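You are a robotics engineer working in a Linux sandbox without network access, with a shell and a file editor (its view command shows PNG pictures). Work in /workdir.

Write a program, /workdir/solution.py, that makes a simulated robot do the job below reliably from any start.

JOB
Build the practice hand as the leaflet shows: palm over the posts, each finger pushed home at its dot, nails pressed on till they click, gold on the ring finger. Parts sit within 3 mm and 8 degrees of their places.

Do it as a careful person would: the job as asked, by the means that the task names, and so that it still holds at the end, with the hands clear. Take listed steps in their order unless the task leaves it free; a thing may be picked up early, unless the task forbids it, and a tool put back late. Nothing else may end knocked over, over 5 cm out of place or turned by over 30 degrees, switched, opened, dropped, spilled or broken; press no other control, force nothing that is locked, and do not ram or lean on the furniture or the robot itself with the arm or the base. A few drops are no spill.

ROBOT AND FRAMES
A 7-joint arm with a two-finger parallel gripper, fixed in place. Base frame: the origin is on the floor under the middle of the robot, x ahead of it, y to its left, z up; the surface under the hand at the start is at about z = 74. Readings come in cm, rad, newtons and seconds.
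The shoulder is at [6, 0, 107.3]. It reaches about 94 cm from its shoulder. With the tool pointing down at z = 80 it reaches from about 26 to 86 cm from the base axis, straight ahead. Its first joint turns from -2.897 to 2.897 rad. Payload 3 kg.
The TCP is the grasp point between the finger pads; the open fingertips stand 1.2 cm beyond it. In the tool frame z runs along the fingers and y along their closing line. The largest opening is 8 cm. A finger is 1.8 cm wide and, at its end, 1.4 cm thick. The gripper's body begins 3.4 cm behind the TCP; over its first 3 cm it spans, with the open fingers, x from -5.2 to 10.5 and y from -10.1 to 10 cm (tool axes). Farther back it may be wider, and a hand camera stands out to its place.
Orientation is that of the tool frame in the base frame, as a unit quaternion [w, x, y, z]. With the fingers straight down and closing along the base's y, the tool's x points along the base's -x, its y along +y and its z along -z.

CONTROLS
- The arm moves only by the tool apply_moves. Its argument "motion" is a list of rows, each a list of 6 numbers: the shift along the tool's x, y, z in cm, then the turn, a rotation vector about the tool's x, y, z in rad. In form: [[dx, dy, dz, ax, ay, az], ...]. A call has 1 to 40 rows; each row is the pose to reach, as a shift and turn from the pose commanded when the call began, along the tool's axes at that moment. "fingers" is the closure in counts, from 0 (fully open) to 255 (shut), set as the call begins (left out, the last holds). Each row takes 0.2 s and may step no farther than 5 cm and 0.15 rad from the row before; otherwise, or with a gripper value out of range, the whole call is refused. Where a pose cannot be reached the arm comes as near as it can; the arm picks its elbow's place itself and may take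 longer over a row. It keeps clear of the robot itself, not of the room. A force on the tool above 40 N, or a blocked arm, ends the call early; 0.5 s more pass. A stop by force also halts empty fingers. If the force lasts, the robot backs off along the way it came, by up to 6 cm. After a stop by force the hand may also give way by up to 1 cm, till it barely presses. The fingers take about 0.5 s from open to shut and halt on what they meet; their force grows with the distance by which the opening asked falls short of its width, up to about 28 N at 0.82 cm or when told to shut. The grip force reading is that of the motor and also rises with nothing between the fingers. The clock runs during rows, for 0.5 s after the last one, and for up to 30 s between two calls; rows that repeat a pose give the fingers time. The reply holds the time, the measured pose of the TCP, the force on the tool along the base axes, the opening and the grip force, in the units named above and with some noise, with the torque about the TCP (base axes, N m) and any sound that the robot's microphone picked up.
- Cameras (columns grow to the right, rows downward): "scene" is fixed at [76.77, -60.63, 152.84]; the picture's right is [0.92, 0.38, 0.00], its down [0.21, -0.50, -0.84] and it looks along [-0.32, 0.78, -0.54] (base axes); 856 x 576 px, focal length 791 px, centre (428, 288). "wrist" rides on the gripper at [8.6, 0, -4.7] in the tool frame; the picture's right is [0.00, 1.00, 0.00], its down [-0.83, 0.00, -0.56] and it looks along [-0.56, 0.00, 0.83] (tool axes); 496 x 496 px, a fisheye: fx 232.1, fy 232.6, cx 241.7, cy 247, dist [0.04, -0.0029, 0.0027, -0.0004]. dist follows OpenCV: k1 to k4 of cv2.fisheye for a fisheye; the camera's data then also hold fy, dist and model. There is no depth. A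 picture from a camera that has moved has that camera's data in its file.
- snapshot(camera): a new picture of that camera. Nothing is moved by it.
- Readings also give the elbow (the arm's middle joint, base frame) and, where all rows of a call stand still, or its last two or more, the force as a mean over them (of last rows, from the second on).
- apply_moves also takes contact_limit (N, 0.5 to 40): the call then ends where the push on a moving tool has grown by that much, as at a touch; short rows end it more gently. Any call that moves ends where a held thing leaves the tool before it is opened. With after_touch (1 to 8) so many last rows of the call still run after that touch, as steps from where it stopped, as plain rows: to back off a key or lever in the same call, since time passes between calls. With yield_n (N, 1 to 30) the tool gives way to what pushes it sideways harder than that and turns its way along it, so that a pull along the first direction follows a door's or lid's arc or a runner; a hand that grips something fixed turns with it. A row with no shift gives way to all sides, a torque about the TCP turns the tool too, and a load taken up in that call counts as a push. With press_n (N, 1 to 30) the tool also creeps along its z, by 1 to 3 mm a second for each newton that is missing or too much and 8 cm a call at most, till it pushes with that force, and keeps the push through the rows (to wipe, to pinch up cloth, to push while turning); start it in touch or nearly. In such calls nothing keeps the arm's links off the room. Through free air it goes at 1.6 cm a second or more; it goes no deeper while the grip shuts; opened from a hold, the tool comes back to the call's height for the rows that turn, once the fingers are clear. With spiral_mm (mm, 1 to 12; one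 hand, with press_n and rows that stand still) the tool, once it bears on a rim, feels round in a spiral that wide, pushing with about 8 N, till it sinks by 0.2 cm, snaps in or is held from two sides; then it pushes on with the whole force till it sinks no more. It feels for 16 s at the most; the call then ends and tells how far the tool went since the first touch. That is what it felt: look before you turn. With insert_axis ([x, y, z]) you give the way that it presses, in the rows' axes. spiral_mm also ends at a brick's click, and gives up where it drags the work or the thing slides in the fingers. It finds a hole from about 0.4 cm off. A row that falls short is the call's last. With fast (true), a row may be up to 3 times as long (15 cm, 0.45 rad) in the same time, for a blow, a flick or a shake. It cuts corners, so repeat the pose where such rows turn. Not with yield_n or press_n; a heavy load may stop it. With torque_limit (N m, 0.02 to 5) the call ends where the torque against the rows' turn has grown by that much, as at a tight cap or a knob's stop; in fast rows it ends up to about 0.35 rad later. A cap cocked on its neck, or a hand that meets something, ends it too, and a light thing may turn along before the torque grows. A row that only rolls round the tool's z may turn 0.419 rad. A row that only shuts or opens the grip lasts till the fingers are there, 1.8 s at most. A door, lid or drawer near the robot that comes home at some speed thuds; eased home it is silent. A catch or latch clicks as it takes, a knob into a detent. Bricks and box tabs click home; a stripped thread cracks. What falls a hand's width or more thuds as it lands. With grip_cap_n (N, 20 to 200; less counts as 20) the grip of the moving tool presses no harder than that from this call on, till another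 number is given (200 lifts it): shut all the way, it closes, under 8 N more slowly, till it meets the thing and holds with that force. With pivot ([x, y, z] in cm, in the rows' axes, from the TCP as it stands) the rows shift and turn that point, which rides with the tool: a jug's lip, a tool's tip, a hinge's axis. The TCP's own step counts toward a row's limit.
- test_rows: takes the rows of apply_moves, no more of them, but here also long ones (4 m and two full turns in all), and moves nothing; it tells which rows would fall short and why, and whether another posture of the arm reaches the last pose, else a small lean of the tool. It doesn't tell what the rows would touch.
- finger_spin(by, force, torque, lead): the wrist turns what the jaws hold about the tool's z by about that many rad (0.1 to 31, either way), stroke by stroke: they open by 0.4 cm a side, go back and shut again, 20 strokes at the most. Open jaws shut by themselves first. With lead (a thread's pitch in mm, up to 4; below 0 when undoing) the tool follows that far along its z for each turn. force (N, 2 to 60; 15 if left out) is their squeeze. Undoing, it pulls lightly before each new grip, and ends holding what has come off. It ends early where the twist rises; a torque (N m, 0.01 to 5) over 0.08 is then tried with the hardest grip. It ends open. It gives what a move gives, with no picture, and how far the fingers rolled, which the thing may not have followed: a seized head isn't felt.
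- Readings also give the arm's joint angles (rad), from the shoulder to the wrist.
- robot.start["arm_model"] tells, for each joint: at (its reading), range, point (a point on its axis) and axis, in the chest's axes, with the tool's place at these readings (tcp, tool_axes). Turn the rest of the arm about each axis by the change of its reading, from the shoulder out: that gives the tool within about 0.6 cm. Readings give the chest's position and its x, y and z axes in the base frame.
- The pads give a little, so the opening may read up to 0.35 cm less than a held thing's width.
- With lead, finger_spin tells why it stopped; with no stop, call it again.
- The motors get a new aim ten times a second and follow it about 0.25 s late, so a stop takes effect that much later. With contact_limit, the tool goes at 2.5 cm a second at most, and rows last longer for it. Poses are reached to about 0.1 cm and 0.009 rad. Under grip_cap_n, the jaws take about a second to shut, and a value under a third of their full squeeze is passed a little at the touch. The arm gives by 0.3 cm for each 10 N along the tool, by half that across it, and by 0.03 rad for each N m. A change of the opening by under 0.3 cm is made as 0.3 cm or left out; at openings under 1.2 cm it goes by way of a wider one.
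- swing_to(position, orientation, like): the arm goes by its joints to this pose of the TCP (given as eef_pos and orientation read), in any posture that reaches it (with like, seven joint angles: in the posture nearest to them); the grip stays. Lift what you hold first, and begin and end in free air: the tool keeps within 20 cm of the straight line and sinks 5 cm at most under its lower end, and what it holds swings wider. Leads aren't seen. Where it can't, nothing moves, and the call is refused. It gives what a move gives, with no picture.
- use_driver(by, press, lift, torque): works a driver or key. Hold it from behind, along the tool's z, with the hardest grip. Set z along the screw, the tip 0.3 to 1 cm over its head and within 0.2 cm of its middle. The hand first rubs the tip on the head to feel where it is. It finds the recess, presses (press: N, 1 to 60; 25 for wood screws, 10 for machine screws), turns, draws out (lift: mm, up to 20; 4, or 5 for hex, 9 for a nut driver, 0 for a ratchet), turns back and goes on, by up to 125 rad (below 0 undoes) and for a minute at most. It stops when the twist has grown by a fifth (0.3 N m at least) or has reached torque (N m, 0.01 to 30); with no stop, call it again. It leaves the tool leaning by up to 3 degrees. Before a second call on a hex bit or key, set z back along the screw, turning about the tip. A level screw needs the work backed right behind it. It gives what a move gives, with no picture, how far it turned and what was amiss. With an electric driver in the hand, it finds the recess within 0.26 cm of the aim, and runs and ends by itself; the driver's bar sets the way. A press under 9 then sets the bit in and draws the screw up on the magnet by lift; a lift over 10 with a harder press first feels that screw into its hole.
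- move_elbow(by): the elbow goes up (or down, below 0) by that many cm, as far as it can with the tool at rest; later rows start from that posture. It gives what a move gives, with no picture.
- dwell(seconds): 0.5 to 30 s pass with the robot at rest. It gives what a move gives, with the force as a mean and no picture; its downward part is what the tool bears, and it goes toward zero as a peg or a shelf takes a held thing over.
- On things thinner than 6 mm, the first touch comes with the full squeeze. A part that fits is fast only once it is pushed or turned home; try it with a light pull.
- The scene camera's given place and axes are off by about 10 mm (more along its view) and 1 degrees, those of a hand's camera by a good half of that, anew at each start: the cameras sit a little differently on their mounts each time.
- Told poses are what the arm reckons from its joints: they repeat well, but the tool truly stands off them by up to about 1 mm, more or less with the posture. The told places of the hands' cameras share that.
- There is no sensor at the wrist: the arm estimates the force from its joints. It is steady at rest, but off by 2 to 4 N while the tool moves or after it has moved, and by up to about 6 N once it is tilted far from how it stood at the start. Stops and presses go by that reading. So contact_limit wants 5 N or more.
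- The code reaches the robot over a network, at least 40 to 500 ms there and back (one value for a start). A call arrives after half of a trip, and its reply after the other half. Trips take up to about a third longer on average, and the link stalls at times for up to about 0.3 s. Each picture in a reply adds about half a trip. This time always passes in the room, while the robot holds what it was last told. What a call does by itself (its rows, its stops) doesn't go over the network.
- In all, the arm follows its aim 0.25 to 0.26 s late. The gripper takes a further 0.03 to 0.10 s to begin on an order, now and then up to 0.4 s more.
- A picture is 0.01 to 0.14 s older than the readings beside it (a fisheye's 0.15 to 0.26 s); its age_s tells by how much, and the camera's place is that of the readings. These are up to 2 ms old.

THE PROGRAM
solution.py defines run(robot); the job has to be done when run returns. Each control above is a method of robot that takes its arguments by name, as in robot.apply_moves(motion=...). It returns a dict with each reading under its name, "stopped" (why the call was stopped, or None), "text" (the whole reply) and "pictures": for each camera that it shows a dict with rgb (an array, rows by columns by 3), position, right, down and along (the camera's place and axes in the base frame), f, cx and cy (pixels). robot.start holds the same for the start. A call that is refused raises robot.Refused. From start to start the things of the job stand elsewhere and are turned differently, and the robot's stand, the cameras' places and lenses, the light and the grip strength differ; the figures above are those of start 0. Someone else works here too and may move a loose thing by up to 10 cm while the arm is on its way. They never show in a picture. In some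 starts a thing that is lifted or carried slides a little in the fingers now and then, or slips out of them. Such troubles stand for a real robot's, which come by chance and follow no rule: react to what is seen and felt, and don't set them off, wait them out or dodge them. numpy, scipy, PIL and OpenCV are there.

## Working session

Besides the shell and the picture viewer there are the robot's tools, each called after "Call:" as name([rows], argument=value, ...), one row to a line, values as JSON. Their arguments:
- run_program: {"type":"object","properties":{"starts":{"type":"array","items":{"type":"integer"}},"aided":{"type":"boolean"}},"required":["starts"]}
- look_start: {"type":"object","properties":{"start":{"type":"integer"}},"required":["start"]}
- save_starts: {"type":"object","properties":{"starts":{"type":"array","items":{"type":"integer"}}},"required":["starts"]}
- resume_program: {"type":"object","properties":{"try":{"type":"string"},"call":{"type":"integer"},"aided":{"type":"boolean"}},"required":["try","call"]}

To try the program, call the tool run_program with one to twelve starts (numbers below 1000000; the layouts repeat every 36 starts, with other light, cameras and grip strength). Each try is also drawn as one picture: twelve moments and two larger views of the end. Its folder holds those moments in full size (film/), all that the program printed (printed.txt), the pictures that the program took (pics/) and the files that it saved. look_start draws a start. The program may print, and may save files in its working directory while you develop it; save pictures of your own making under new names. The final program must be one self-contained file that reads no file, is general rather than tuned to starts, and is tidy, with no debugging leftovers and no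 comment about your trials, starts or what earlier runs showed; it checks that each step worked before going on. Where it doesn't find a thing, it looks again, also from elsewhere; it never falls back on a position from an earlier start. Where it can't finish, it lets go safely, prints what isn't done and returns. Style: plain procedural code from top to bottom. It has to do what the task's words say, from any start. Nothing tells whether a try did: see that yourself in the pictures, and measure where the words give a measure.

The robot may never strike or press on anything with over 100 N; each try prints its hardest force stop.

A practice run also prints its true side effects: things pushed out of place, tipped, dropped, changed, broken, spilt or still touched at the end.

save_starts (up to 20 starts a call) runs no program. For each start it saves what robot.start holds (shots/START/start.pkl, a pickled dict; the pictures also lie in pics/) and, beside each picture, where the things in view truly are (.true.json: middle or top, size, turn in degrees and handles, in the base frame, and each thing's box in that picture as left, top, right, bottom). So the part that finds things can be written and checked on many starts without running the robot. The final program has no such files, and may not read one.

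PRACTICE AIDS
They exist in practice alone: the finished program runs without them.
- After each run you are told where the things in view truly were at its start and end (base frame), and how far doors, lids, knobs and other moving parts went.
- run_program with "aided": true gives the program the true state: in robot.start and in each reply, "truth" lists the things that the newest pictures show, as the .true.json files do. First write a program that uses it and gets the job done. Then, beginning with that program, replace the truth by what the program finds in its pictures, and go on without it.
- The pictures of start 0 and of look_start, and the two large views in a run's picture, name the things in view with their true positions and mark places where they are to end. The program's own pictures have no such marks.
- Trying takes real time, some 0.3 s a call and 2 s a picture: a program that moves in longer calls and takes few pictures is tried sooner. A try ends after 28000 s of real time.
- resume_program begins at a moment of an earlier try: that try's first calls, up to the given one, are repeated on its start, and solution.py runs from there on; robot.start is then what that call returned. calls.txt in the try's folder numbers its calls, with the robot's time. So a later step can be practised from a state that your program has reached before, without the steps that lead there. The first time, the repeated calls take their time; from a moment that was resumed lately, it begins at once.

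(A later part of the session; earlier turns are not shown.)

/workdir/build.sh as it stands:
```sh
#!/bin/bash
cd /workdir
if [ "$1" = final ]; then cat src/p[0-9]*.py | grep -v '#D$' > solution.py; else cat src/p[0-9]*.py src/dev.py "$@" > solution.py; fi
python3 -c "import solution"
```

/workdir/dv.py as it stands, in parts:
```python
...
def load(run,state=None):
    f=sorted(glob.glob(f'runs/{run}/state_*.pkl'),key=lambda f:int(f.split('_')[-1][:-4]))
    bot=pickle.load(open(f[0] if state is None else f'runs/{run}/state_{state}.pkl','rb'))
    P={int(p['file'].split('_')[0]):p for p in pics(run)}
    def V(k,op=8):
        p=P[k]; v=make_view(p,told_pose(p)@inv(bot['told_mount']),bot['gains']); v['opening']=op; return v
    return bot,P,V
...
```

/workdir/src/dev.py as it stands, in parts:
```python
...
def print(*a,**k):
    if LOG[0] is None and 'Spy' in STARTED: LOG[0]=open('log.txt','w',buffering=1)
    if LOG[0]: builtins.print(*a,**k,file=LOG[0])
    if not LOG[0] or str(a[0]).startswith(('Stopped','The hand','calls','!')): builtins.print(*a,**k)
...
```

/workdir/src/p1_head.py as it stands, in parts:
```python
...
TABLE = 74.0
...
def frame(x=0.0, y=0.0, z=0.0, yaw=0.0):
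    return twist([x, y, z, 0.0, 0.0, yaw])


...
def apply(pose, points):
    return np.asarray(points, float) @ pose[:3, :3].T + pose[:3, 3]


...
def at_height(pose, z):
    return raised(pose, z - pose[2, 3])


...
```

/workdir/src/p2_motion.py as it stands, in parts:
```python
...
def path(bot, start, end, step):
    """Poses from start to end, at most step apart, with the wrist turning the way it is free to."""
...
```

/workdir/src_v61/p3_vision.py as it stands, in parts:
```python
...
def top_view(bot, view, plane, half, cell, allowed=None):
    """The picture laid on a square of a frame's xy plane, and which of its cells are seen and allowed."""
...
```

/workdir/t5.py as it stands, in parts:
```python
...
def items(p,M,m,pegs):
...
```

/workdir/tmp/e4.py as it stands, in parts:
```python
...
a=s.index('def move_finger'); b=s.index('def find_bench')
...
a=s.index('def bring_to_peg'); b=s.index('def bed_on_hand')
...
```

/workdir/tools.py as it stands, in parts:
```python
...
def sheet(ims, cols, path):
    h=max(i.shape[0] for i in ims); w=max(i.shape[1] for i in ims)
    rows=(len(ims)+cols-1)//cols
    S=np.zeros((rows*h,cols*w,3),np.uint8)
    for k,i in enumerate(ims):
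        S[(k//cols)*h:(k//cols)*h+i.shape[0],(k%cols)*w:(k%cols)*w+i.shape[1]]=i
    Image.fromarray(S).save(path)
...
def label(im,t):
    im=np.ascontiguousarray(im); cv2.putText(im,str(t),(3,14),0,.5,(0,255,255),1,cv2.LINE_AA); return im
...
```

Call:
resume_program(try="062_start139", call=235)

```text
start 139: the program ran to its end; ended at 1978 s after 606 calls; force stops 0; side effects: none; picture: runs/067_start139/film.png
truly, at the start (base frame, cm): practice stand middle [35.5, 48.0, 76.2], turned -49.0 degrees; practice palm middle [57.6, 33.9, 75.9], turned -42.0 degrees; practice ring finger middle [13.0, 79.2, 75.4], turned -52.0 degrees; practice thumb middle [15.7, 75.4, 75.4], turned -59.0 degrees; practice middle finger middle [18.1, 72.0, 75.4], turned -55.0 degrees; practice little finger middle [20.4, 68.7, 75.4], turned -50.0 degrees; practice index finger middle [23.1, 64.9, 75.4], turned -57.0 degrees; practice nail middle [59.8, 21.5, 76.0], turned -42.0 degrees; practice nail middle [62.2, 24.2, 76.0], turned -42.0 degrees; practice nail middle [64.6, 26.9, 76.0], turned -42.0 degrees; practice nail middle [67.0, 29.5, 76.0], turned -42.0 degrees; practice nail middle [69.4, 32.2, 76.0], turned -42.0 degrees; finger board middle [18.0, 72.0, 74.3], turned -55.0 degrees
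truly, at the end (base frame, cm): practice stand middle [35.6, 48.1, 76.2], turned -49.0 degrees; practice palm middle [38.2, 50.3, 76.7], turned -48.0 degrees; practice ring finger middle [29.0, 45.8, 76.1], turned -56.0 degrees; practice thumb middle [40.1, 43.3, 76.1], turned 12.0 degrees; practice middle finger middle [30.6, 43.0, 76.1], turned -43.0 degrees; practice little finger middle [28.6, 49.2, 76.1], turned -71.0 degrees; practice index finger middle [33.8, 41.7, 76.1], turned -25.0 degrees; practice nail middle [55.2, 46.4, 74.4], turned -78.0 degrees; practice nail middle [53.3, 45.5, 74.3], turned -30.0 degrees; practice nail middle [53.2, 49.3, 74.8], turned -52.0 degrees; practice nail middle [55.0, 44.7, 74.4], turned -82.0 degrees; practice nail middle [54.3, 47.9, 74.5], turned 2.0 degrees; finger board middle [18.0, 72.0, 74.3], turned -55.0 degrees
Stopped the red nail 1 cannot be reached
calls 228 pics 100 sim 1020.3 real 377
Stopped the red nail 2 is not to be found
calls 330 pics 146 sim 1278.6 real 571
Stopped the red nail 3 is not to be found
calls 432 pics 192 sim 1536.6 real 742
Stopped the gold nail is not to be found
calls 498 pics 220 sim 1693.9 real 857
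Stopped the red nail 4 is not to be found
calls 606 pics 269 sim 1977.4 real 1049
```

```bash
cd /workdir && for r in 066_start138 067_start139; do grep -E "=====|Trying|inspected (red|gold)|rubbed|sweeping|Stopped|limit at" runs/$r/log.txt | grep -v purpose | cut -c1-90 | uniq | head -64; done
```

```text
===== the nail of the thumb finger 0 622.4
   inspected red nail 1  (57.29 -24.46 76.04 | 2.2) 
===== dropped red nail 1 16 (14.13 -13.56 0.40 | 0.2 lean 0.2 -0.0)
   inspected red nail 1  (72.95 1.25 74.50 | -11.2 lean -15.5 -14.0) 
Trying again: the jaws did not get the red nail 1
   inspected red nail 1  (72.92 1.23 74.50 | -11.4 lean -15.4 -14.1) 
Trying again: the red nail 1 cannot be reached
   inspected red nail 1  (72.96 1.25 74.50 | -11.4 lean -15.5 -14.0) 
Trying again: the red nail 1 cannot be reached
   inspected red nail 1  (72.98 1.23 74.50 | -11.4 lean -15.5 -14.0) 
Trying again: the red nail 1 cannot be reached
   inspected red nail 1  (72.97 1.23 74.50 | -11.3 lean -15.5 -14.0) 
Trying again: the red nail 1 cannot be reached
   inspected red nail 1  (72.94 1.24 74.50 | -11.4 lean -15.5 -14.0) 
Trying again: the red nail 1 cannot be reached
   inspected red nail 1  (72.94 1.23 74.50 | -11.4 lean -15.5 -14.0) 
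Trying again: the red nail 1 cannot be reached
   inspected red nail 1  (72.92 1.24 74.50 | -11.3 lean -15.4 -14.1) 
Trying again: the red nail 1 cannot be reached
   inspected red nail 1  (72.95 1.23 74.50 | -11.2 lean -15.5 -14.0) 
Trying again: the red nail 1 cannot be reached
   inspected red nail 1  (72.95 1.24 74.50 | -11.3 lean -15.5 -14.0) 
Trying again: the red nail 1 cannot be reached
   inspected red nail 1  (72.94 1.22 74.50 | -11.4 lean -15.5 -14.0) 
Trying again: the red nail 1 cannot be reached
   inspected red nail 1  (72.94 1.23 74.50 | -11.3 lean -15.5 -14.0) 
Trying again: the red nail 1 cannot be reached
   inspected red nail 1  (72.94 1.22 74.50 | -11.5 lean -15.4 -14.1) 
Trying again: the red nail 1 cannot be reached
   inspected red nail 1  (72.98 1.22 74.50 | -11.4 lean -15.5 -14.0) 
Trying again: the red nail 1 cannot be reached
   inspected red nail 1  (72.93 1.23 74.50 | -11.3 lean -15.4 -14.1) 
Trying again: the red nail 1 cannot be reached
   inspected red nail 1  (72.99 1.23 74.50 | -11.5 lean -15.5 -14.0) 
Trying again: the red nail 1 cannot be reached
   inspected red nail 1  (72.94 1.22 74.50 | -11.3 lean -15.5 -14.0) 
Trying again: the red nail 1 cannot be reached
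   inspected red nail 1  (72.94 1.22 74.50 | -11.4 lean -15.4 -14.1) 
Trying again: the red nail 1 cannot be reached
   inspected red nail 1  (72.93 1.22 74.50 | -11.5 lean -15.4 -14.1) 
Trying again: the red nail 1 cannot be reached
Stopped the red nail 1 cannot be reached
===== the nail of the index finger 232 1180.4
   inspected red nail 2  (60.88 -24.34 76.04 | 2.0) 
===== dropped red nail 2 248 (12.62 -13.63 0.40 | -0.2 lean -0.3 -0.2)
   inspected red nail 2 UPSET (70.68 1.67 74.40 | 1.8) 
   sweeping red nail 2 0.47 (12.57 -14.43 0.25 | -0.0 lean -0.0 -15.5) (7.47 -14.43 0.25 |
   inspected red nail 2 UPSET (68.51 1.54 74.41 | 1.6) 
   sweeping red nail 2 0.23 (10.71 -14.45 0.06 | -0.0) (5.61 -14.45 0.06 | -0.0)
   inspected red nail 2 UPSET (64.19 1.28 74.36 | 2.0) 
   inspected red nail 2 UPSET (60.75 -17.55 74.98 | -86.1) 
   inspected red nail 2 UPSET (61.88 -16.19 74.92 | -43.8) 
   inspected red nail 2 UPSET (60.84 -17.41 74.87 | -88.2) 
   inspected red nail 2  (60.62 -14.08 75.10 | 87.1 lean 0.2 -14.0) 
===== the nail of the middle finger 417 1622.3
   inspected red nail 3  (64.80 -24.34 76.06 | 0.7) 
===== dropped red nail 3 434 (15.16 -11.01 0.40 | -0.1 lean 0.0 0.2)
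Stopped the red nail 3 is not to be found
===== the nail of the ring finger 465 1729.8
   inspected gold nail  (68.40 -24.21 76.08 | -0.0) 
===== dropped gold nail 482 (13.66 -14.99 0.40 | -0.2 lean 0.0 0.1)
Stopped the gold nail is not to be found
===== the nail of the little finger 569 2019.0
   inspected red nail 4  (72.00 -24.04 76.05 | 0.7) 
===== the nail of the thumb finger 0 514.1
   inspected red nail 1  (60.20 21.91 76.06 | 48.6) 
===== dropped red nail 1 16 (14.18 -13.61 0.40 | 0.0 lean -0.0 -0.1)
   inspected red nail 1  (54.78 45.97 74.50 | 24.7 lean 22.6 -13.1) 
Trying again: the red nail 1 cannot be reached
   inspected red nail 1  (54.82 46.00 74.50 | 24.0 lean 22.7 -12.9) 
Trying again: the red nail 1 cannot be reached
   inspected red nail 1  (54.80 46.01 74.50 | 24.5 lean 22.6 -13.0) 
Trying again: the red nail 1 cannot be reached
   inspected red nail 1  (54.81 45.99 74.50 | 24.5 lean 22.6 -13.0) 
Trying again: the red nail 1 cannot be reached
   inspected red nail 1  (54.79 45.98 74.50 | 24.2 lean 22.7 -12.8) 
Trying again: the red nail 1 cannot be reached
   inspected red nail 1  (54.81 46.01 74.50 | 24.5 lean 22.6 -13.0) 
Trying again: the red nail 1 cannot be reached
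   inspected red nail 1  (54.79 45.98 74.50 | 24.4 lean 22.7 -12.9) 
Trying again: the red nail 1 cannot be reached
   inspected red nail 1  (54.81 45.99 74.50 | 24.3 lean 22.6 -13.0) 
Trying again: the red nail 1 cannot be reached
   inspected red nail 1  (54.80 45.98 74.50 | 24.2 lean 22.6 -12.9) 
Trying again: the red nail 1 cannot be reached
   inspected red nail 1  (54.77 45.97 74.50 | 24.3 lean 22.7 -12.9) 
Trying again: the red nail 1 cannot be reached
   inspected red nail 1  (54.81 46.00 74.50 | 24.5 lean 22.6 -13.0) 
Trying again: the red nail 1 cannot be reached
   inspected red nail 1  (54.78 45.98 74.50 | 24.3 lean 22.7 -12.9) 
Trying again: the red nail 1 cannot be reached
   inspected red nail 1  (54.80 45.99 74.50 | 24.4 lean 22.6 -12.9) 
Trying again: the red nail 1 cannot be reached
   inspected red nail 1  (54.73 45.94 74.50 | 23.3 lean 16.0 -13.4) 
Trying again: the red nail 1 cannot be reached
   inspected red nail 1  (54.78 45.99 74.50 | 24.1 lean 22.7 -12.8) 
Trying again: the red nail 1 cannot be reached
   inspected red nail 1  (54.77 45.95 74.50 | 23.2 lean 15.9 -13.5) 
Trying again: the red nail 1 cannot be reached
   inspected red nail 1  (54.79 45.98 74.50 | 24.2 lean 22.7 -12.8) 
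Trying again: the red nail 1 cannot be reached
   inspected red nail 1  (54.77 45.98 74.50 | 24.3 lean 22.7 -12.7) 
Trying again: the red nail 1 cannot be reached
   inspected red nail 1  (54.80 45.99 74.50 | 24.6 lean 22.6 -13.0) 
Trying again: the red nail 1 cannot be reached
Stopped the red nail 1 cannot be reached
===== the nail of the index finger 228 1020.3
   inspected red nail 2  (62.60 24.59 76.10 | 48.7) 
===== dropped red nail 2 245 (12.59 -13.57 0.40 | 0.2 lean -0.1 -0.1)
Stopped the red nail 2 is not to be found
===== the nail of the middle finger 330 1278.6
   inspected red nail 3  (64.97 27.29 76.09 | 48.5) 
===== dropped red nail 3 347 (15.34 -11.00 0.40 | -0.4 lean 0.3 -0.2)
Stopped the red nail 3 is not to be found
===== the nail of the ring finger 432 1536.6
   inspected gold nail  (67.31 30.09 75.97 | 50.0) 
===== dropped gold nail 449 (13.67 -14.96 0.40 | -0.2 lean 0.3 -0.1)
Stopped the gold nail is not to be found
===== the nail of the little finger 498 1693.9
   inspected red nail 4  (69.57 32.89 76.04 | 54.0) 
===== dropped red nail 4 515 (15.08 -13.01 0.40 | 0.2 lean -0.2 0.1)
Stopped the red nail 4 is not to be found
```

```bash
cd /workdir && cat > tmp/t8.py <<'E'
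import sys; sys.path.insert(0,'.')
from dv import *
from scipy.ndimage import minimum_filter1d
D={132:((42.1,41.6,-44),(57.3,63.0,-46)),133:((54.7,45.2,-52),(76.8,64.7,-39)),134:((47.9,39.4,-40),(68,59.4,-40)),135:((54.5,5,-90),(82.9,13.3,-93)),136:((44.3,43.3,-43),(61.9,64.5,-43)),137:((58,48.9,-38),(80.5,66.6,-47)),138:((59,14.4,-87),(89.8,12.7,-90)),139:((35.5,48,-49),(58.1,67.9,-50)),140:((43.6,35.7,-36),(64.8,56.4,-43)),141:((70.6,13.5,-89),(100.3,11.6,-85)),142:((35.6,49.2,-49),(56.6,70.3,-50)),143:((42.5,56,-45),(61,73.8,-46)),0:((35.7,43.9,-52),(53.2,67.6,-37)),3:((51.3,44.2,-45),(66.8,68.6,-50)),12:((46.3,44.5,-46),(66.5,64.7,-47)),22:((37.8,44.6,-46),(58.9,68.4,-47)),2:((76.2,-.7,-92),(105.3,-1,-90)),11:((44.2,51.3,-45),(58.4,72.5,-46)),6:(0,(58,63.4,-57))}
D={k%36:v[1] for k,v in D.items()}
ims=[]; seen_s=set()
for d in sorted(glob.glob('runs/0[3-6]*'),reverse=True):
    run=os.path.basename(d); s=int(run.split('start')[1])
    if s in seen_s or not os.path.exists(d+'/log.txt') or 'calib' not in open(d+'/log.txt').read(3000) or not glob.glob(d+'/state*'): continue
    seen_s.add(s); bot,P,V=load(run); ks=sorted(P); v=V(ks[2])
    plane=at_height(bot['stand'],TABLE)@frame(15.5); c,seen=top_view(bot,v,plane,32,.25)
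    logs=cv2.blur(np.log(c+12),(1,7))
    edge=np.abs(logs[:,131:]-logs[:,128:-3]).max(-1)
    stop=(edge>.07)|~seen[:,131:]; stop[:,60:]=True
    prof=minimum_filter1d(np.argmax(stop,1)*.25,13)+15.5-.75; ys=np.arange(-128,129)*.25
    msg=''
    if s%36 in D:
        l=D[s%36]; F=inv(bot['stand'])@frame(l[0],l[1],74,np.radians(l[2]+90)); e=apply(F,[(-9.65,-21,0),(-9.65,21,0)])
        m=(ys>max(e[0,1],-21))&(ys<e[1,1])&(prof>14.8); gap=(np.interp(ys,e[:,1],e[:,0])-prof)[m]
        if m.any(): msg='gap min %.1f med %.1f'%(gap.min(),np.median(gap))
    print(run,msg)
    im=np.uint8(np.clip(c*seen[...,None],0,255)).copy()
    for i,p in enumerate(prof): im[i,int(128+(p-15.5)*4)]=(0,255,0)
    ims.append(label(im[:,90:210].copy(),str(s)))
sheet(ims[:40],10,'tmp/a.png')
E
./build.sh; python3 tmp/t8.py | grep gap | xargs -d'\n' -n3
```

```text
062_start142 gap min 1.7 med 3.0 062_start141 gap min 2.4 med 2.9 062_start140 gap min 1.6 med 2.6
062_start139 gap min 1.6 med 3.0 062_start138 gap min 1.8 med 3.0 062_start137 gap min 1.8 med 2.2
062_start136 gap min 1.4 med 2.2 062_start135 gap min 1.3 med 2.8 062_start134 gap min 1.5 med 1.6
062_start133 gap min 2.8 med 3.3 062_start132 gap min 1.4 med 1.5 061_start3 gap min 1.6 med 1.9
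061_start29 gap min 1.8 med 1.9 061_start27 gap min 1.5 med 2.5 061_start22 gap min 1.3 med 2.7
061_start2 gap min 3.2 med 3.3 061_start12 gap min 1.7 med 2.8 061_start0 gap min 1.5 med 1.7
051_start130 gap min 1.6 med 2.8 051_start120 gap min 1.6 med 2.8 051_start114 gap min 1.8 med 2.5
051_start111 gap min 1.7 med 4.6Traceback (most recent call last):
  File "/workdir/tmp/t8.py", line 10, in <module>
    seen_s.add(s); bot,P,V=load(run); ks=sorted(P); v=V(ks[2])
                                                        ~~^^^
IndexError: list index out of range
```

View /workdir/tmp/a.png

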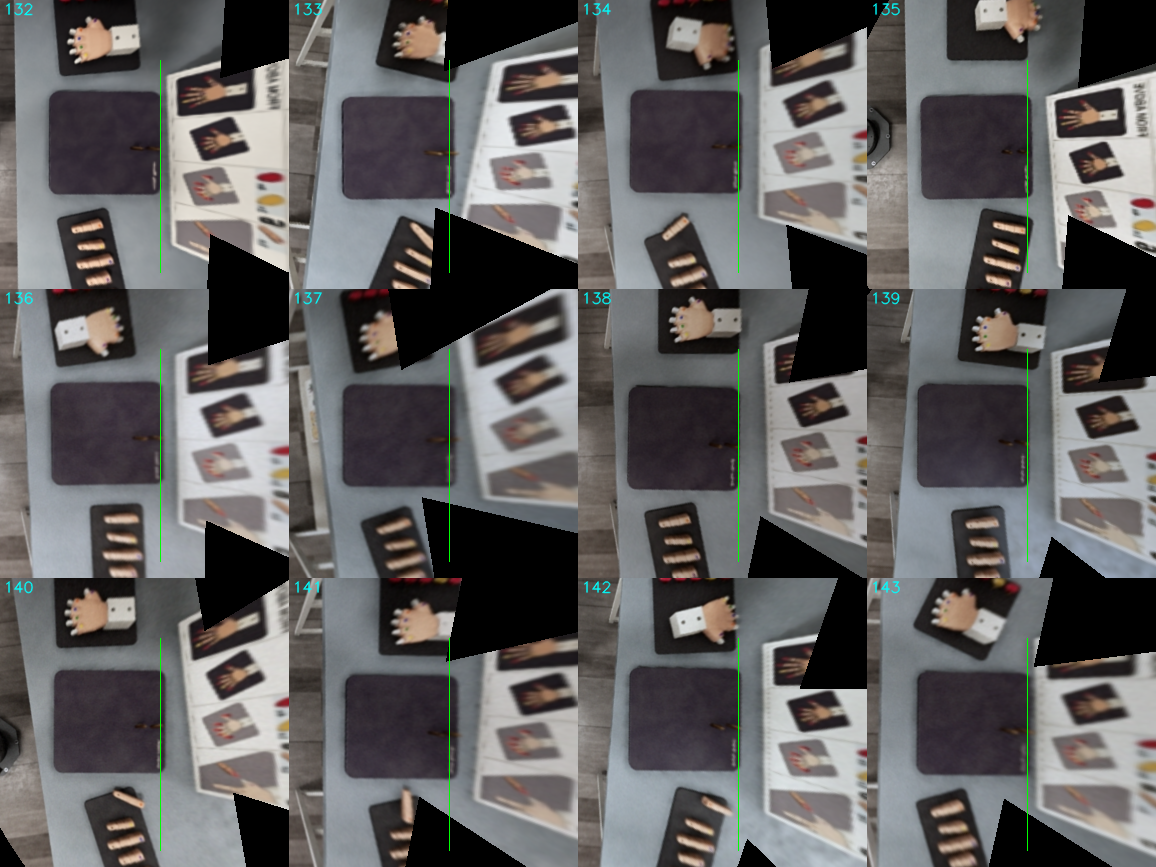

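```bash
cd /workdir && ls && wc -l src/*.py && cat build.sh && diff -r src src_v61
```

```text
brief.sh
build.sh
dv.py
pics
runs
short.sh
shots
show.py
showc.py
showe.py
showl.py
solution.py
src
src_v13
src_v15
src_v28
src_v36
src_v42
src_v45
src_v51
src_v59
src_v61
start0
sub.py
t1.py
t10.py
t11.py
t12.py
t13.py
t14.py
t15.py
t16.py
t17.py
t18.py
t19.py
t2.py
t20.py
t21.py
t22.py
t23.py
t24.py
t25.py
t26.py
t27.py
t28.py
t29.py
t3.py
t30.py
t31.py
t32.py
t33.py
t34.py
t35.py
t36.py
t37.py
t38.py
t4.py
t5.py
t6.py
t7.py
t8.py
t9.py
tmp
tools.py
vis.py
    76 src/dev.py
    43 src/dev_base.py
    15 src/exp10.py
    35 src/exp11.py
    36 src/exp12.py
    20 src/exp13.py
    28 src/exp14.py
     3 src/exp15.py
    12 src/exp16.py
     5 src/exp17.py
    19 src/exp18.py
     4 src/exp19.py
    23 src/exp2.py
     4 src/exp20.py
     5 src/exp21.py
    38 src/exp22.py
    24 src/exp23.py
    18 src/exp24.py
    22 src/exp25.py
    17 src/exp26.py
    14 src/exp27.py
    17 src/exp28.py
     4 src/exp29.py
    33 src/exp3.py
    19 src/exp30.py
    22 src/exp4.py
    33 src/exp5.py
    37 src/exp6.py
    15 src/exp7.py
    36 src/exp8.py
    24 src/exp9.py
   143 src/p1_head.py
   178 src/p2_motion.py
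   394 src/p3_vision.py
   327 src/p4_setup.py
   222 src/p5_handling.py
   217 src/p6_recovery.py
   327 src/p7_steps.py
  2509 total
#!/bin/bash
cd /workdir
if [ "$1" = final ]; then cat src/p[0-9]*.py | grep -v '#D$' > solution.py; else cat src/p[0-9]*.py src/dev.py "$@" > solution.py; fi
python3 -c "import solution"
diff -r src/dev.py src_v61/dev.py
51d50
<     bot.setdefault('leaflet',at_height(bot['stand'],TABLE)@frame(LEAFLET_FOOT))
Only in src: exp29.py
Only in src: exp30.py
diff -r src/p1_head.py src_v61/p1_head.py
49c49
< # The room kept free for the leaflet, from where the stand is first seen: its foot, its lean, its two ends.
---
> # The room kept free for the leaflet, in the stand's frame: its foot, its lean, its two ends.
diff -r src/p2_motion.py src_v61/p2_motion.py
40,46d39
< def clear_of_leaflet(bot, points):
<     """How far points lie outside the room that is kept for the leaflet, which never overlaps the stand."""
<     x, y, z = apply(inv(bot['leaflet']), points).T
<     foot = max(0.0, offset(bot['stand'], bot['leaflet'])[0] + LEAFLET_FOOT)
<     return np.max([foot + LEAFLET_LEAN * z - x, LEAFLET_ENDS[0] - y, y - LEAFLET_ENDS[1]], axis=0)
< 
< 
48c41,46
<     return clear_of_leaflet(bot, apply(pose, GRIPPER)).min()
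---
>     """The gap between the gripper and the room that is kept for the leaflet."""
>     if 'stand' not in bot:
>         return np.inf
>     x, y, z = apply(inv(bot['stand']) @ pose, GRIPPER).T
>     in_front = LEAFLET_FOOT + LEAFLET_LEAN * (z + STAND_SIZE[2]) - x
>     return np.max([in_front, LEAFLET_ENDS[0] - y, y - LEAFLET_ENDS[1]], axis=0).min()
diff -r src/p4_setup.py src_v61/p4_setup.py
56c56,57
<         free = clear_of_leaflet(bot, points) > -0.5
---
>         x, y, _ = apply(inv(bot['stand']), points).T
>         free = (x < LEAFLET_FOOT + 1) | (y < LEAFLET_ENDS[0]) | (y > LEAFLET_ENDS[1])
291d291
<                 bot.setdefault('leaflet', at_height(pose, TABLE) @ frame(LEAFLET_FOOT))
diff -r src/p6_recovery.py src_v61/p6_recovery.py
114,125d113
< def tug(bot, name):
<     """Bears on a nail that has no room around it, and drags it towards the bench."""
<     nail = bot['parts'][name]
<     way = (bot['bench'] - nail)[:2, 3]
<     way *= 3.0 / norm(way)
<     touches = [Grip(frame(-0.6, yaw=heading) @ tips_at((2.8 * pitch, aside, 0.4 + abs(pitch)), 0, pitch), 0.0, abs(aside) + 4 * abs(pitch))
<                for heading in np.radians(range(0, 360, 15)) for aside, pitch in lattice(np.linspace(-1.6, 1.6, 9), (0, 0.25, -0.25))]
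<     touch, bot['parts'][name] = plan(bot, name, [frame(*way) @ nail], touches)
<     rub(bot, nail @ touch.pose, 4, way)
<     bot['blocked'] = []
< 
< 
127,130c115
<     """Brings a loose nail to the bench in whichever grip finds room, or first pushes it to where there is room.
< 
<     A nail that lies far back shows that the leaflet begins behind it.
<     """
---
>     """Brings a loose nail to the bench in whichever grip finds room, or first pushes it to where there is room."""
136,138c121,122
<         for pitch, cost in ((0, 0), (-0.25, 2.5), (-0.5, 5), (0.25, 20), (-0.7, 45)):
<             ahead = shift * (1 - abs(pitch)) + 1.2 * pitch
<             tips = frame(-0.5, yaw=heading) @ tips_at((ahead, 0, 0.8 * abs(np.sin(pitch)) - 0.3), 0, pitch)
---
>         for pitch, cost in ((0, 0), (-0.25, 2.5), (-0.5, 5), (-0.7, 45)):
>             tips = frame(-0.5, yaw=heading) @ tips_at((shift + pitch * (1.2 + shift), 0, -0.3 - 0.8 * np.sin(pitch)), 0, pitch)
141d124
<     bot['leaflet'] = bot['leaflet'] @ frame(max(0.0, 1.8 - clear_of_leaflet(bot, apply(level, model['centre']))))
143,144c126
<     lift = lift_for(bot, name, grip)
<     lane = free_lane(bot, name) if lift > 0.3 or len(bot['blocked']) > 2 else None
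---
>     lane = free_lane(bot, name) if lift_for(bot, name, grip) > 0.3 or len(bot['blocked']) > 2 else None
147,148d128
<     elif len(bot['blocked']) > (0 if lift > 1.0 else 4):
<         tug(bot, name)
diff -r src/p7_steps.py src_v61/p7_steps.py
199,206d198
< def leave_leaflet(bot, name, held):
<     """Brings a nail from far back to the middle of the table, so that its way does not pass close by the leaflet."""
<     along, across, _, _ = offset(bot['tool'], bot['leaflet'])
<     if along > 2.5 - LEAFLET_FOOT:
<         way = (-2.0 - LEAFLET_FOOT - along, np.clip(-24.0 - across, 0.0, 10.0), 2.0)
<         carry(bot, name, held, frame(*bot['leaflet'][:3, :3] @ way) @ bot['aim'] @ held)
< 
< 
280d271
<     leave_leaflet(bot, name, held)
```

```bash
cd /workdir && cat src/p1_head.py src/p2_motion.py
```

```text
"""Builds the practice hand: palm over the posts, fingers onto their pegs, nails into the fingertips.

Lengths are in cm, angles in rad, poses are 4 x 4 matrices. The frame of every part has z up and
x pointing from the fingertips towards the wrist. The tool's heading is the way its camera faces.
"""
from collections import Counter, namedtuple

import cv2
import numpy as np
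from numpy.linalg import inv, norm
from scipy.ndimage import gaussian_filter1d
from scipy.spatial.transform import Rotation

# ---------------------------------------------------------------- the kit and the gripper

TABLE = 74.0
BOARD = 0.6                                  # thickness of the boards that the parts lie on
STAND_SIZE = (27.0, 25.0, 1.3)
POSTS_ON_STAND = (8.1, 1.18)                 # the point midway between the posts
POST_PITCH, POST_HEIGHT = 3.69, 3.2
CUFF = (6.1, 5.2, 2.7)                       # the palm's frame lies under the middle of its cuff
PALM_HEIGHT = 2.3                            # without the cuff
HOLDER_HEIGHT = 1.4                          # of the tubes that the nails wait in
PIN_LENGTH = 0.5

# In the leaflet's order: length, width, the dot on the palm, the peg's direction, the dot's hue
# against skin (as an angle in the plane of log red/green and log green/blue).
FINGERS = {
    'ring': dict(length=7.56, width=1.7, knuckle=(-10.09, 1.11, 2.09), angle=-7.5, hue=152),
    'middle': dict(length=8.27, width=1.7, knuckle=(-10.38, -0.94, 2.09), angle=7.5, hue=237),
    'little': dict(length=5.97, width=1.6, knuckle=(-9.14, 2.99, 2.08), angle=-23.0, hue=96),
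    'index': dict(length=7.08, width=1.7, knuckle=(-9.81, -2.91, 2.08), angle=22.5, hue=54),
    'thumb': dict(length=5.37, width=1.9, knuckle=(-6.32, -4.61, 2.19), angle=59.5, hue=298),
}
DOT_INSET, DOT_HEIGHT = 0.7, 1.6             # a finger's frame lies under its socket end
HOLE_INSET, HOLE_HEIGHT = 0.9, 1.2
KNUCKLE_INSET, PEG_LENGTH = 0.78, 1.5        # from a dot on the palm to its peg's root, and on

# Cross-sections of a nail, whose frame lies at the top of its pin: x, half width, height.
NAIL_SECTIONS = [(0.735, 0.287, 0.30), (0.656, 0.473, 0.37), (0.488, 0.631, 0.44), (0.191, 0.705, 0.53),
                 (-0.204, 0.727, 0.57), (-0.6, 0.711, 0.56), (-0.996, 0.652, 0.53), (-1.391, 0.537, 0.46),
                 (-1.688, 0.383, 0.39), (-1.856, 0.234, 0.33), (-1.935, 0.114, 0.24)]
NAILS = {'red nail 1': 'thumb', 'red nail 2': 'index', 'red nail 3': 'middle', 'gold nail': 'ring', 'red nail 4': 'little'}

NAIL_PROUD = 0.2                             # how high a nail rests in its hole before it clicks
NAIL_DROOP = 0.245                           # the slope of a loose nail, which rests on its pin and its point
NAIL_ROLLS = (0, -0.29, 0.29, -0.41, 0.41)   # it may also rest on its pin and one edge

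# The room kept free for the leaflet, from where the stand is first seen: its foot, its lean, its two ends.
LEAFLET_FOOT, LEAFLET_LEAN, LEAFLET_ENDS = 14.0, 0.5, (-21.0, 32.0)

FULL_OPENING = 8.0
EMPTY = 0.1                                  # shut jaws that read less than this hold nothing
NAIL_GRIPPED = (0.9, 1.38)                   # what they read with a nail across them
ROLLED_WIDTH = 1.165                         # ... and at most, if it is rolled
FINGERTIP = 1.2                              # how far the jaws reach beyond the TCP
JAW = (1.8, 1.4)                             # the width and the thickness of a jaw's end
GRIPPER = np.array([(x, y, -3.4) for x in (-5.2, 5.2) for y in (-10.1, -5, 0, 5, 10.1)]
                   + [(10.5, -2.5, -3.4), (10.5, 2.5, -3.4), (0, -2.5, FINGERTIP), (0, 2.5, FINGERTIP)])
TOOL_DOWN = np.diag([-1.0, 1.0, -1.0, 1.0])
WRIST_RANGE = np.radians((-108, 198))        # of the tool's heading against its bearing
TRAVEL_HEIGHT = TABLE + 7.6                  # of the TCP; what it holds then clears the posts

# The tool in a part's frame, the jaws' opening, how unhandy the grip is, by how much the shutting
# jaws turn the part, and how far along the part they come down before they slide into place.
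Grip = namedtuple('Grip', 'pose opening cost turn slide', defaults=(0.0, 0.0, 0.0))


class Trouble(Exception):
    """A step did not work out."""


class Lost(Trouble):
    """A part was searched for everywhere in vain."""


# ---------------------------------------------------------------- poses

def frame(x=0.0, y=0.0, z=0.0, yaw=0.0):
    return twist([x, y, z, 0.0, 0.0, yaw])


def twist(vector):
    """The pose for a shift followed by a rotation vector."""
    pose = np.eye(4)
    pose[:3, :3] = cv2.Rodrigues(np.array(vector[3:6], float))[0]
    pose[:3, 3] = vector[:3]
    return pose


def untwist(pose):
    return np.r_[pose[:3, 3], Rotation.from_matrix(pose[:3, :3]).as_rotvec()]


def apply(pose, points):
    return np.asarray(points, float) @ pose[:3, :3].T + pose[:3, 3]


def raised(pose, height):
    return frame(z=height) @ pose


def at_height(pose, z):
    return raised(pose, z - pose[2, 3])


def wrap(angle):
    return (angle + np.pi) % (2 * np.pi) - np.pi


def yaw_of(pose):
    """The yaw of a part, or the heading of the tool."""
    return np.arctan2(-pose[0, 1], pose[1, 1])


def levelled(pose):
    return frame(*pose[:3, 3], yaw_of(pose))


def lying_level(pose, centre):
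    """A part's pose made level about its centre, with its length pointing the same way."""
    return frame(*(pose @ centre)[:3, 3], np.arctan2(pose[1, 0], pose[0, 0])) @ inv(centre)


def tilt_of(pose):
    return np.arccos(np.clip(pose[2, 2], -1, 1))


def offset(pose, place):
    """How far a pose is from a place: along it, across it, above it, and the turn."""
    return np.r_[(inv(place) @ pose)[:3, 3], yaw_of(inv(place) @ pose)]


def tool_at(point, heading, pitch=0.0, roll=0.0):
    """The tool at a point, fingers down; pitch swings the fingertips forward."""
    return frame(*point, heading) @ twist([0, 0, 0, 0, -pitch, 0]) @ twist([0, 0, 0, roll, 0, 0]) @ TOOL_DOWN


def tips_at(point, heading, pitch=0.0, roll=0.0):
    """The same, with the ends of the jaws at the point."""
    return tool_at(point, heading, pitch, roll) @ frame(z=-FINGERTIP)


# ---------------------------------------------------------------- moving

def take_readings(bot, reply):
    w, x, y, z = reply['orientation']
    bot['tool'] = twist(np.r_[reply['eef_pos'], Rotation.from_quat([x, y, z, w]).as_rotvec()])
    bot['reply'] = reply
    bot['clicks'] += any(word in str(reply.get('heard')) for word in ('snap', 'click'))
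    return reply


def send(bot, poses, **options):
    """One call of the arm, which keeps track of the commanded pose that the next rows start from."""
    rows = [untwist(inv(bot['aim']) @ pose).tolist() for pose in poses]
    reply = take_readings(bot, bot['robot'].apply_moves(motion=rows, **options))
    off = untwist(inv(poses[-1]) @ bot['tool'])
    if not reply['stopped'] and norm(reply['force']) < 12 and (norm(off[:3]) > 1.0 or norm(off[3:]) > 0.05):
        reply['stopped'] = 'out of reach'
    bot['aim'] = bot['tool'] if reply['stopped'] else poses[-1]
    return reply


def bearing(bot, point):
    """The direction from the shoulder to a point."""
    return np.arctan2(point[1] - bot['shoulder'][1], point[0] - bot['shoulder'][0])


def wrist_turn(bot, pose):
    """The tool's heading against its bearing, cut in the gap that the last joint cannot cross."""
    return wrap(yaw_of(pose) - bearing(bot, pose[:3, 3]) - np.pi / 4) + np.pi / 4


def spare_reach(bot, pose):
    """How much farther the arm could stretch with the tool at this pose."""
    axis = pose[:3, 2]
    offset = pose[:3, 3] - bot['hand_length'] * axis - bot['shoulder']
    along = offset @ axis
    return bot['arm_length'] - np.hypot(along, norm(offset - along * axis) - bot['wrist_offset'])


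def clear_of_leaflet(bot, points):
    """How far points lie outside the room that is kept for the leaflet, which never overlaps the stand."""
    x, y, z = apply(inv(bot['leaflet']), points).T
    foot = max(0.0, offset(bot['stand'], bot['leaflet'])[0] + LEAFLET_FOOT)
    return np.max([foot + LEAFLET_LEAN * z - x, LEAFLET_ENDS[0] - y, y - LEAFLET_ENDS[1]], axis=0)


def room_to_leaflet(bot, pose):
    return clear_of_leaflet(bot, apply(pose, GRIPPER)).min()


def body_height(pose):
    """How low the gripper comes, leaving out its jaws."""
    return apply(pose, GRIPPER[:-2])[:, 2].min()


def usable(bot, pose):
    return (spare_reach(bot, pose) > 0.7 and WRIST_RANGE[0] < wrist_turn(bot, pose) < WRIST_RANGE[1]
            and norm(pose[:2, 3]) > 30 and room_to_leaflet(bot, pose) > 0.3 and body_height(pose) > TABLE + STAND_SIZE[2])


def path(bot, start, end, step):
    """Poses from start to end, at most step apart, with the wrist turning the way it is free to."""
    headings = [bearing(bot, pose[:3, 3]) + wrist_turn(bot, pose) for pose in (start, end)]
    turn = headings[1] - headings[0]
    if norm(end[:3, 3] - start[:3, 3]) < 5 and abs(wrap(turn)) < 0.3:
        turn = wrap(turn)
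    lean = inv(levelled(start)) @ start
    more_lean = untwist(inv(lean) @ inv(levelled(end)) @ end)
    shift = end[:3, 3] - start[:3, 3]
    count = int(max(norm(shift) / step, (abs(turn) + norm(more_lean[3:])) / 0.13)) + 1
    return [frame(*(start[:3, 3] + part * shift), headings[0] + part * turn) @ lean @ twist(part * more_lean)
            for part in np.arange(1, count + 1) / count]


def move(bot, *stations, step=4.0, settle=0, **options):
    """Takes the tool through these poses, rests for some rows, and gives the last reply; a stop ends the way early."""
    poses = [bot['aim']]
    for station in stations:
        if len(poses) == 1 or not np.allclose(station, poses[-1], atol=1e-3):
            poses += path(bot, poses[-1], station, step) + [station]
    poses = poses[1:] + poses[-1:] * settle
    while True:
        turns = [norm(untwist(inv(bot['aim']) @ pose)[3:]) for pose in poses[:39]]
        count = 1 + np.argmax(np.r_[turns, np.pi] > 2.7)
        reply, poses = send(bot, poses[:count], **options), poses[count:]
        if reply['stopped'] or not poses:
            return reply


def go(bot, *stations, step=4.0, **options):
    """A move through free air, which has to arrive."""
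    reply = move(bot, *stations, step=step, **options)
    if reply['stopped']:
        raise Trouble('the arm did not get where it was sent (%s)' % reply['stopped'])
    bot['aim'] = frame(*0.25 * (bot['tool'][:3, 3] - bot['aim'][:3, 3])) @ bot['aim']


def drawn_in(bot, pose, distance):
    """A pose that is shifted towards the robot, though not too close to it."""
    inward = bot['shoulder'][:2] - pose[:2, 3]
    return frame(*inward / norm(inward) * np.clip(norm(inward) - 34, 0, distance)) @ pose


def travel(bot, pose, step=4.0, height=TRAVEL_HEIGHT, **options):
    """Up, across and down to a pose; nearer to the robot where the leaflet or the arm's reach calls for it."""
    here = bot['aim']
    if norm(pose[:2, 3] - here[:2, 3]) < 1 and abs(wrap(yaw_of(pose) - yaw_of(here))) < 0.1:
        return go(bot, pose, step=min(step, 1.5), settle=3, **options)
    first, last = (at_height(end, max(end[2, 3], height)) for end in (here, pose))
    for distance in range(0, 19, 3):
        detour = [drawn_in(bot, end, distance) for end in (first, last)]
        if all(room_to_leaflet(bot, passed) > 0.3 and spare_reach(bot, passed) > 0.7 for passed in path(bot, *detour, 2.0)):
            break
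    stations = [first, *detour, last, pose]
    before = [station for station in [here] + stations if not np.allclose(station, pose, atol=1e-3)][-1]
    braking = path(bot, before, pose, 0.8)[-2:]
    return go(bot, *[station for station in stations if not np.allclose(station, pose, atol=1e-3)], *braking,
              step=step, settle=3, **options)


def sink_true(bot, pose):
    """Goes straight down to a pose in short calls, steering out the millimetre by which the arm misses its aim."""
    for passed in path(bot, bot['aim'], pose, 0.11):
        bot['aim'] = frame(*0.7 * (bot['tool'][:2, 3] - pose[:2, 3])) @ bot['aim']
        move(bot, passed)
        print('      sink', (bot['tool'][:3, 3] - pose[:3, 3]).round(2))  #D


def feel(bot, pose, force, step=0.08):
    """Creeps straight down to a pose, call by call, until there is that much force or a click.

    The loaded arm tends to slide sideways, which is steered against.
    """
    clicks, idle = bot['clicks'], np.array(bot['reply']['force'])
    steering = np.zeros(2)
    for passed in path(bot, bot['aim'], pose, 1.4 * step):
        reply = move(bot, frame(*steering) @ passed, step=step)
        push = reply['force'] - idle
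        print('      feel', (bot['tool'][:3, 3] - pose[:3, 3]).round(2), push.round(1), steering.round(2))  #D
        if reply['stopped'] or bot['clicks'] > clicks or push[2] > force:
            return
        if push[2] > 4:
            steering -= 0.7 * (bot['tool'][:2, 3] - pose[:2, 3] - 0.015 * push[:2])


def nudge(bot, pose, force, step):
    """A slow move that ends at a touch. Gives how far the tool stays short of the pose."""
    way = pose[:3, 3] - bot['aim'][:3, 3]
    way /= norm(way) + 1e-9
    for _ in range(3):
        start = bot['tool'][:3, 3]
        reply = move(bot, pose, step=step, contact_limit=force)
        gone, left = (bot['tool'][:3, 3] - start) @ way, (pose[:3, 3] - bot['tool'][:3, 3]) @ way
        if 'was asked' not in str(reply['stopped']) or gone < 0.1 or left < 0.25:
            break
    return left


def lift_elbow(bot):
    """Brings the elbow back up if it has sagged to one side."""
    wrist = bot['tool'][:3, 3] - bot['hand_length'] * bot['tool'][:3, 2]
    ahead = frame(*bot['shoulder'], bearing(bot, wrist))
    print('   elbow', apply(inv(ahead), bot['reply']['elbow']).round(0), np.round(bot['reply']['joint angles'], 1))  #D
    if abs(apply(inv(ahead), bot['reply']['elbow'])[1]) > 12:
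        take_readings(bot, bot['robot'].move_elbow(by=30))
        bot['aim'] = bot['tool']
        print('   lifted', apply(inv(ahead), bot['reply']['elbow']).round(0), np.round(bot['reply']['joint angles'], 1), bot['reply']['stopped'])  #D


def counts(opening):
    return float(255 * (1 - np.clip(opening / FULL_OPENING, 0, 1)))


def set_jaws(bot, opening):
    """Drives the jaws to an opening and gives the width that they reach."""
    return send(bot, [bot['aim']] * 2, fingers=counts(opening))['width']
```

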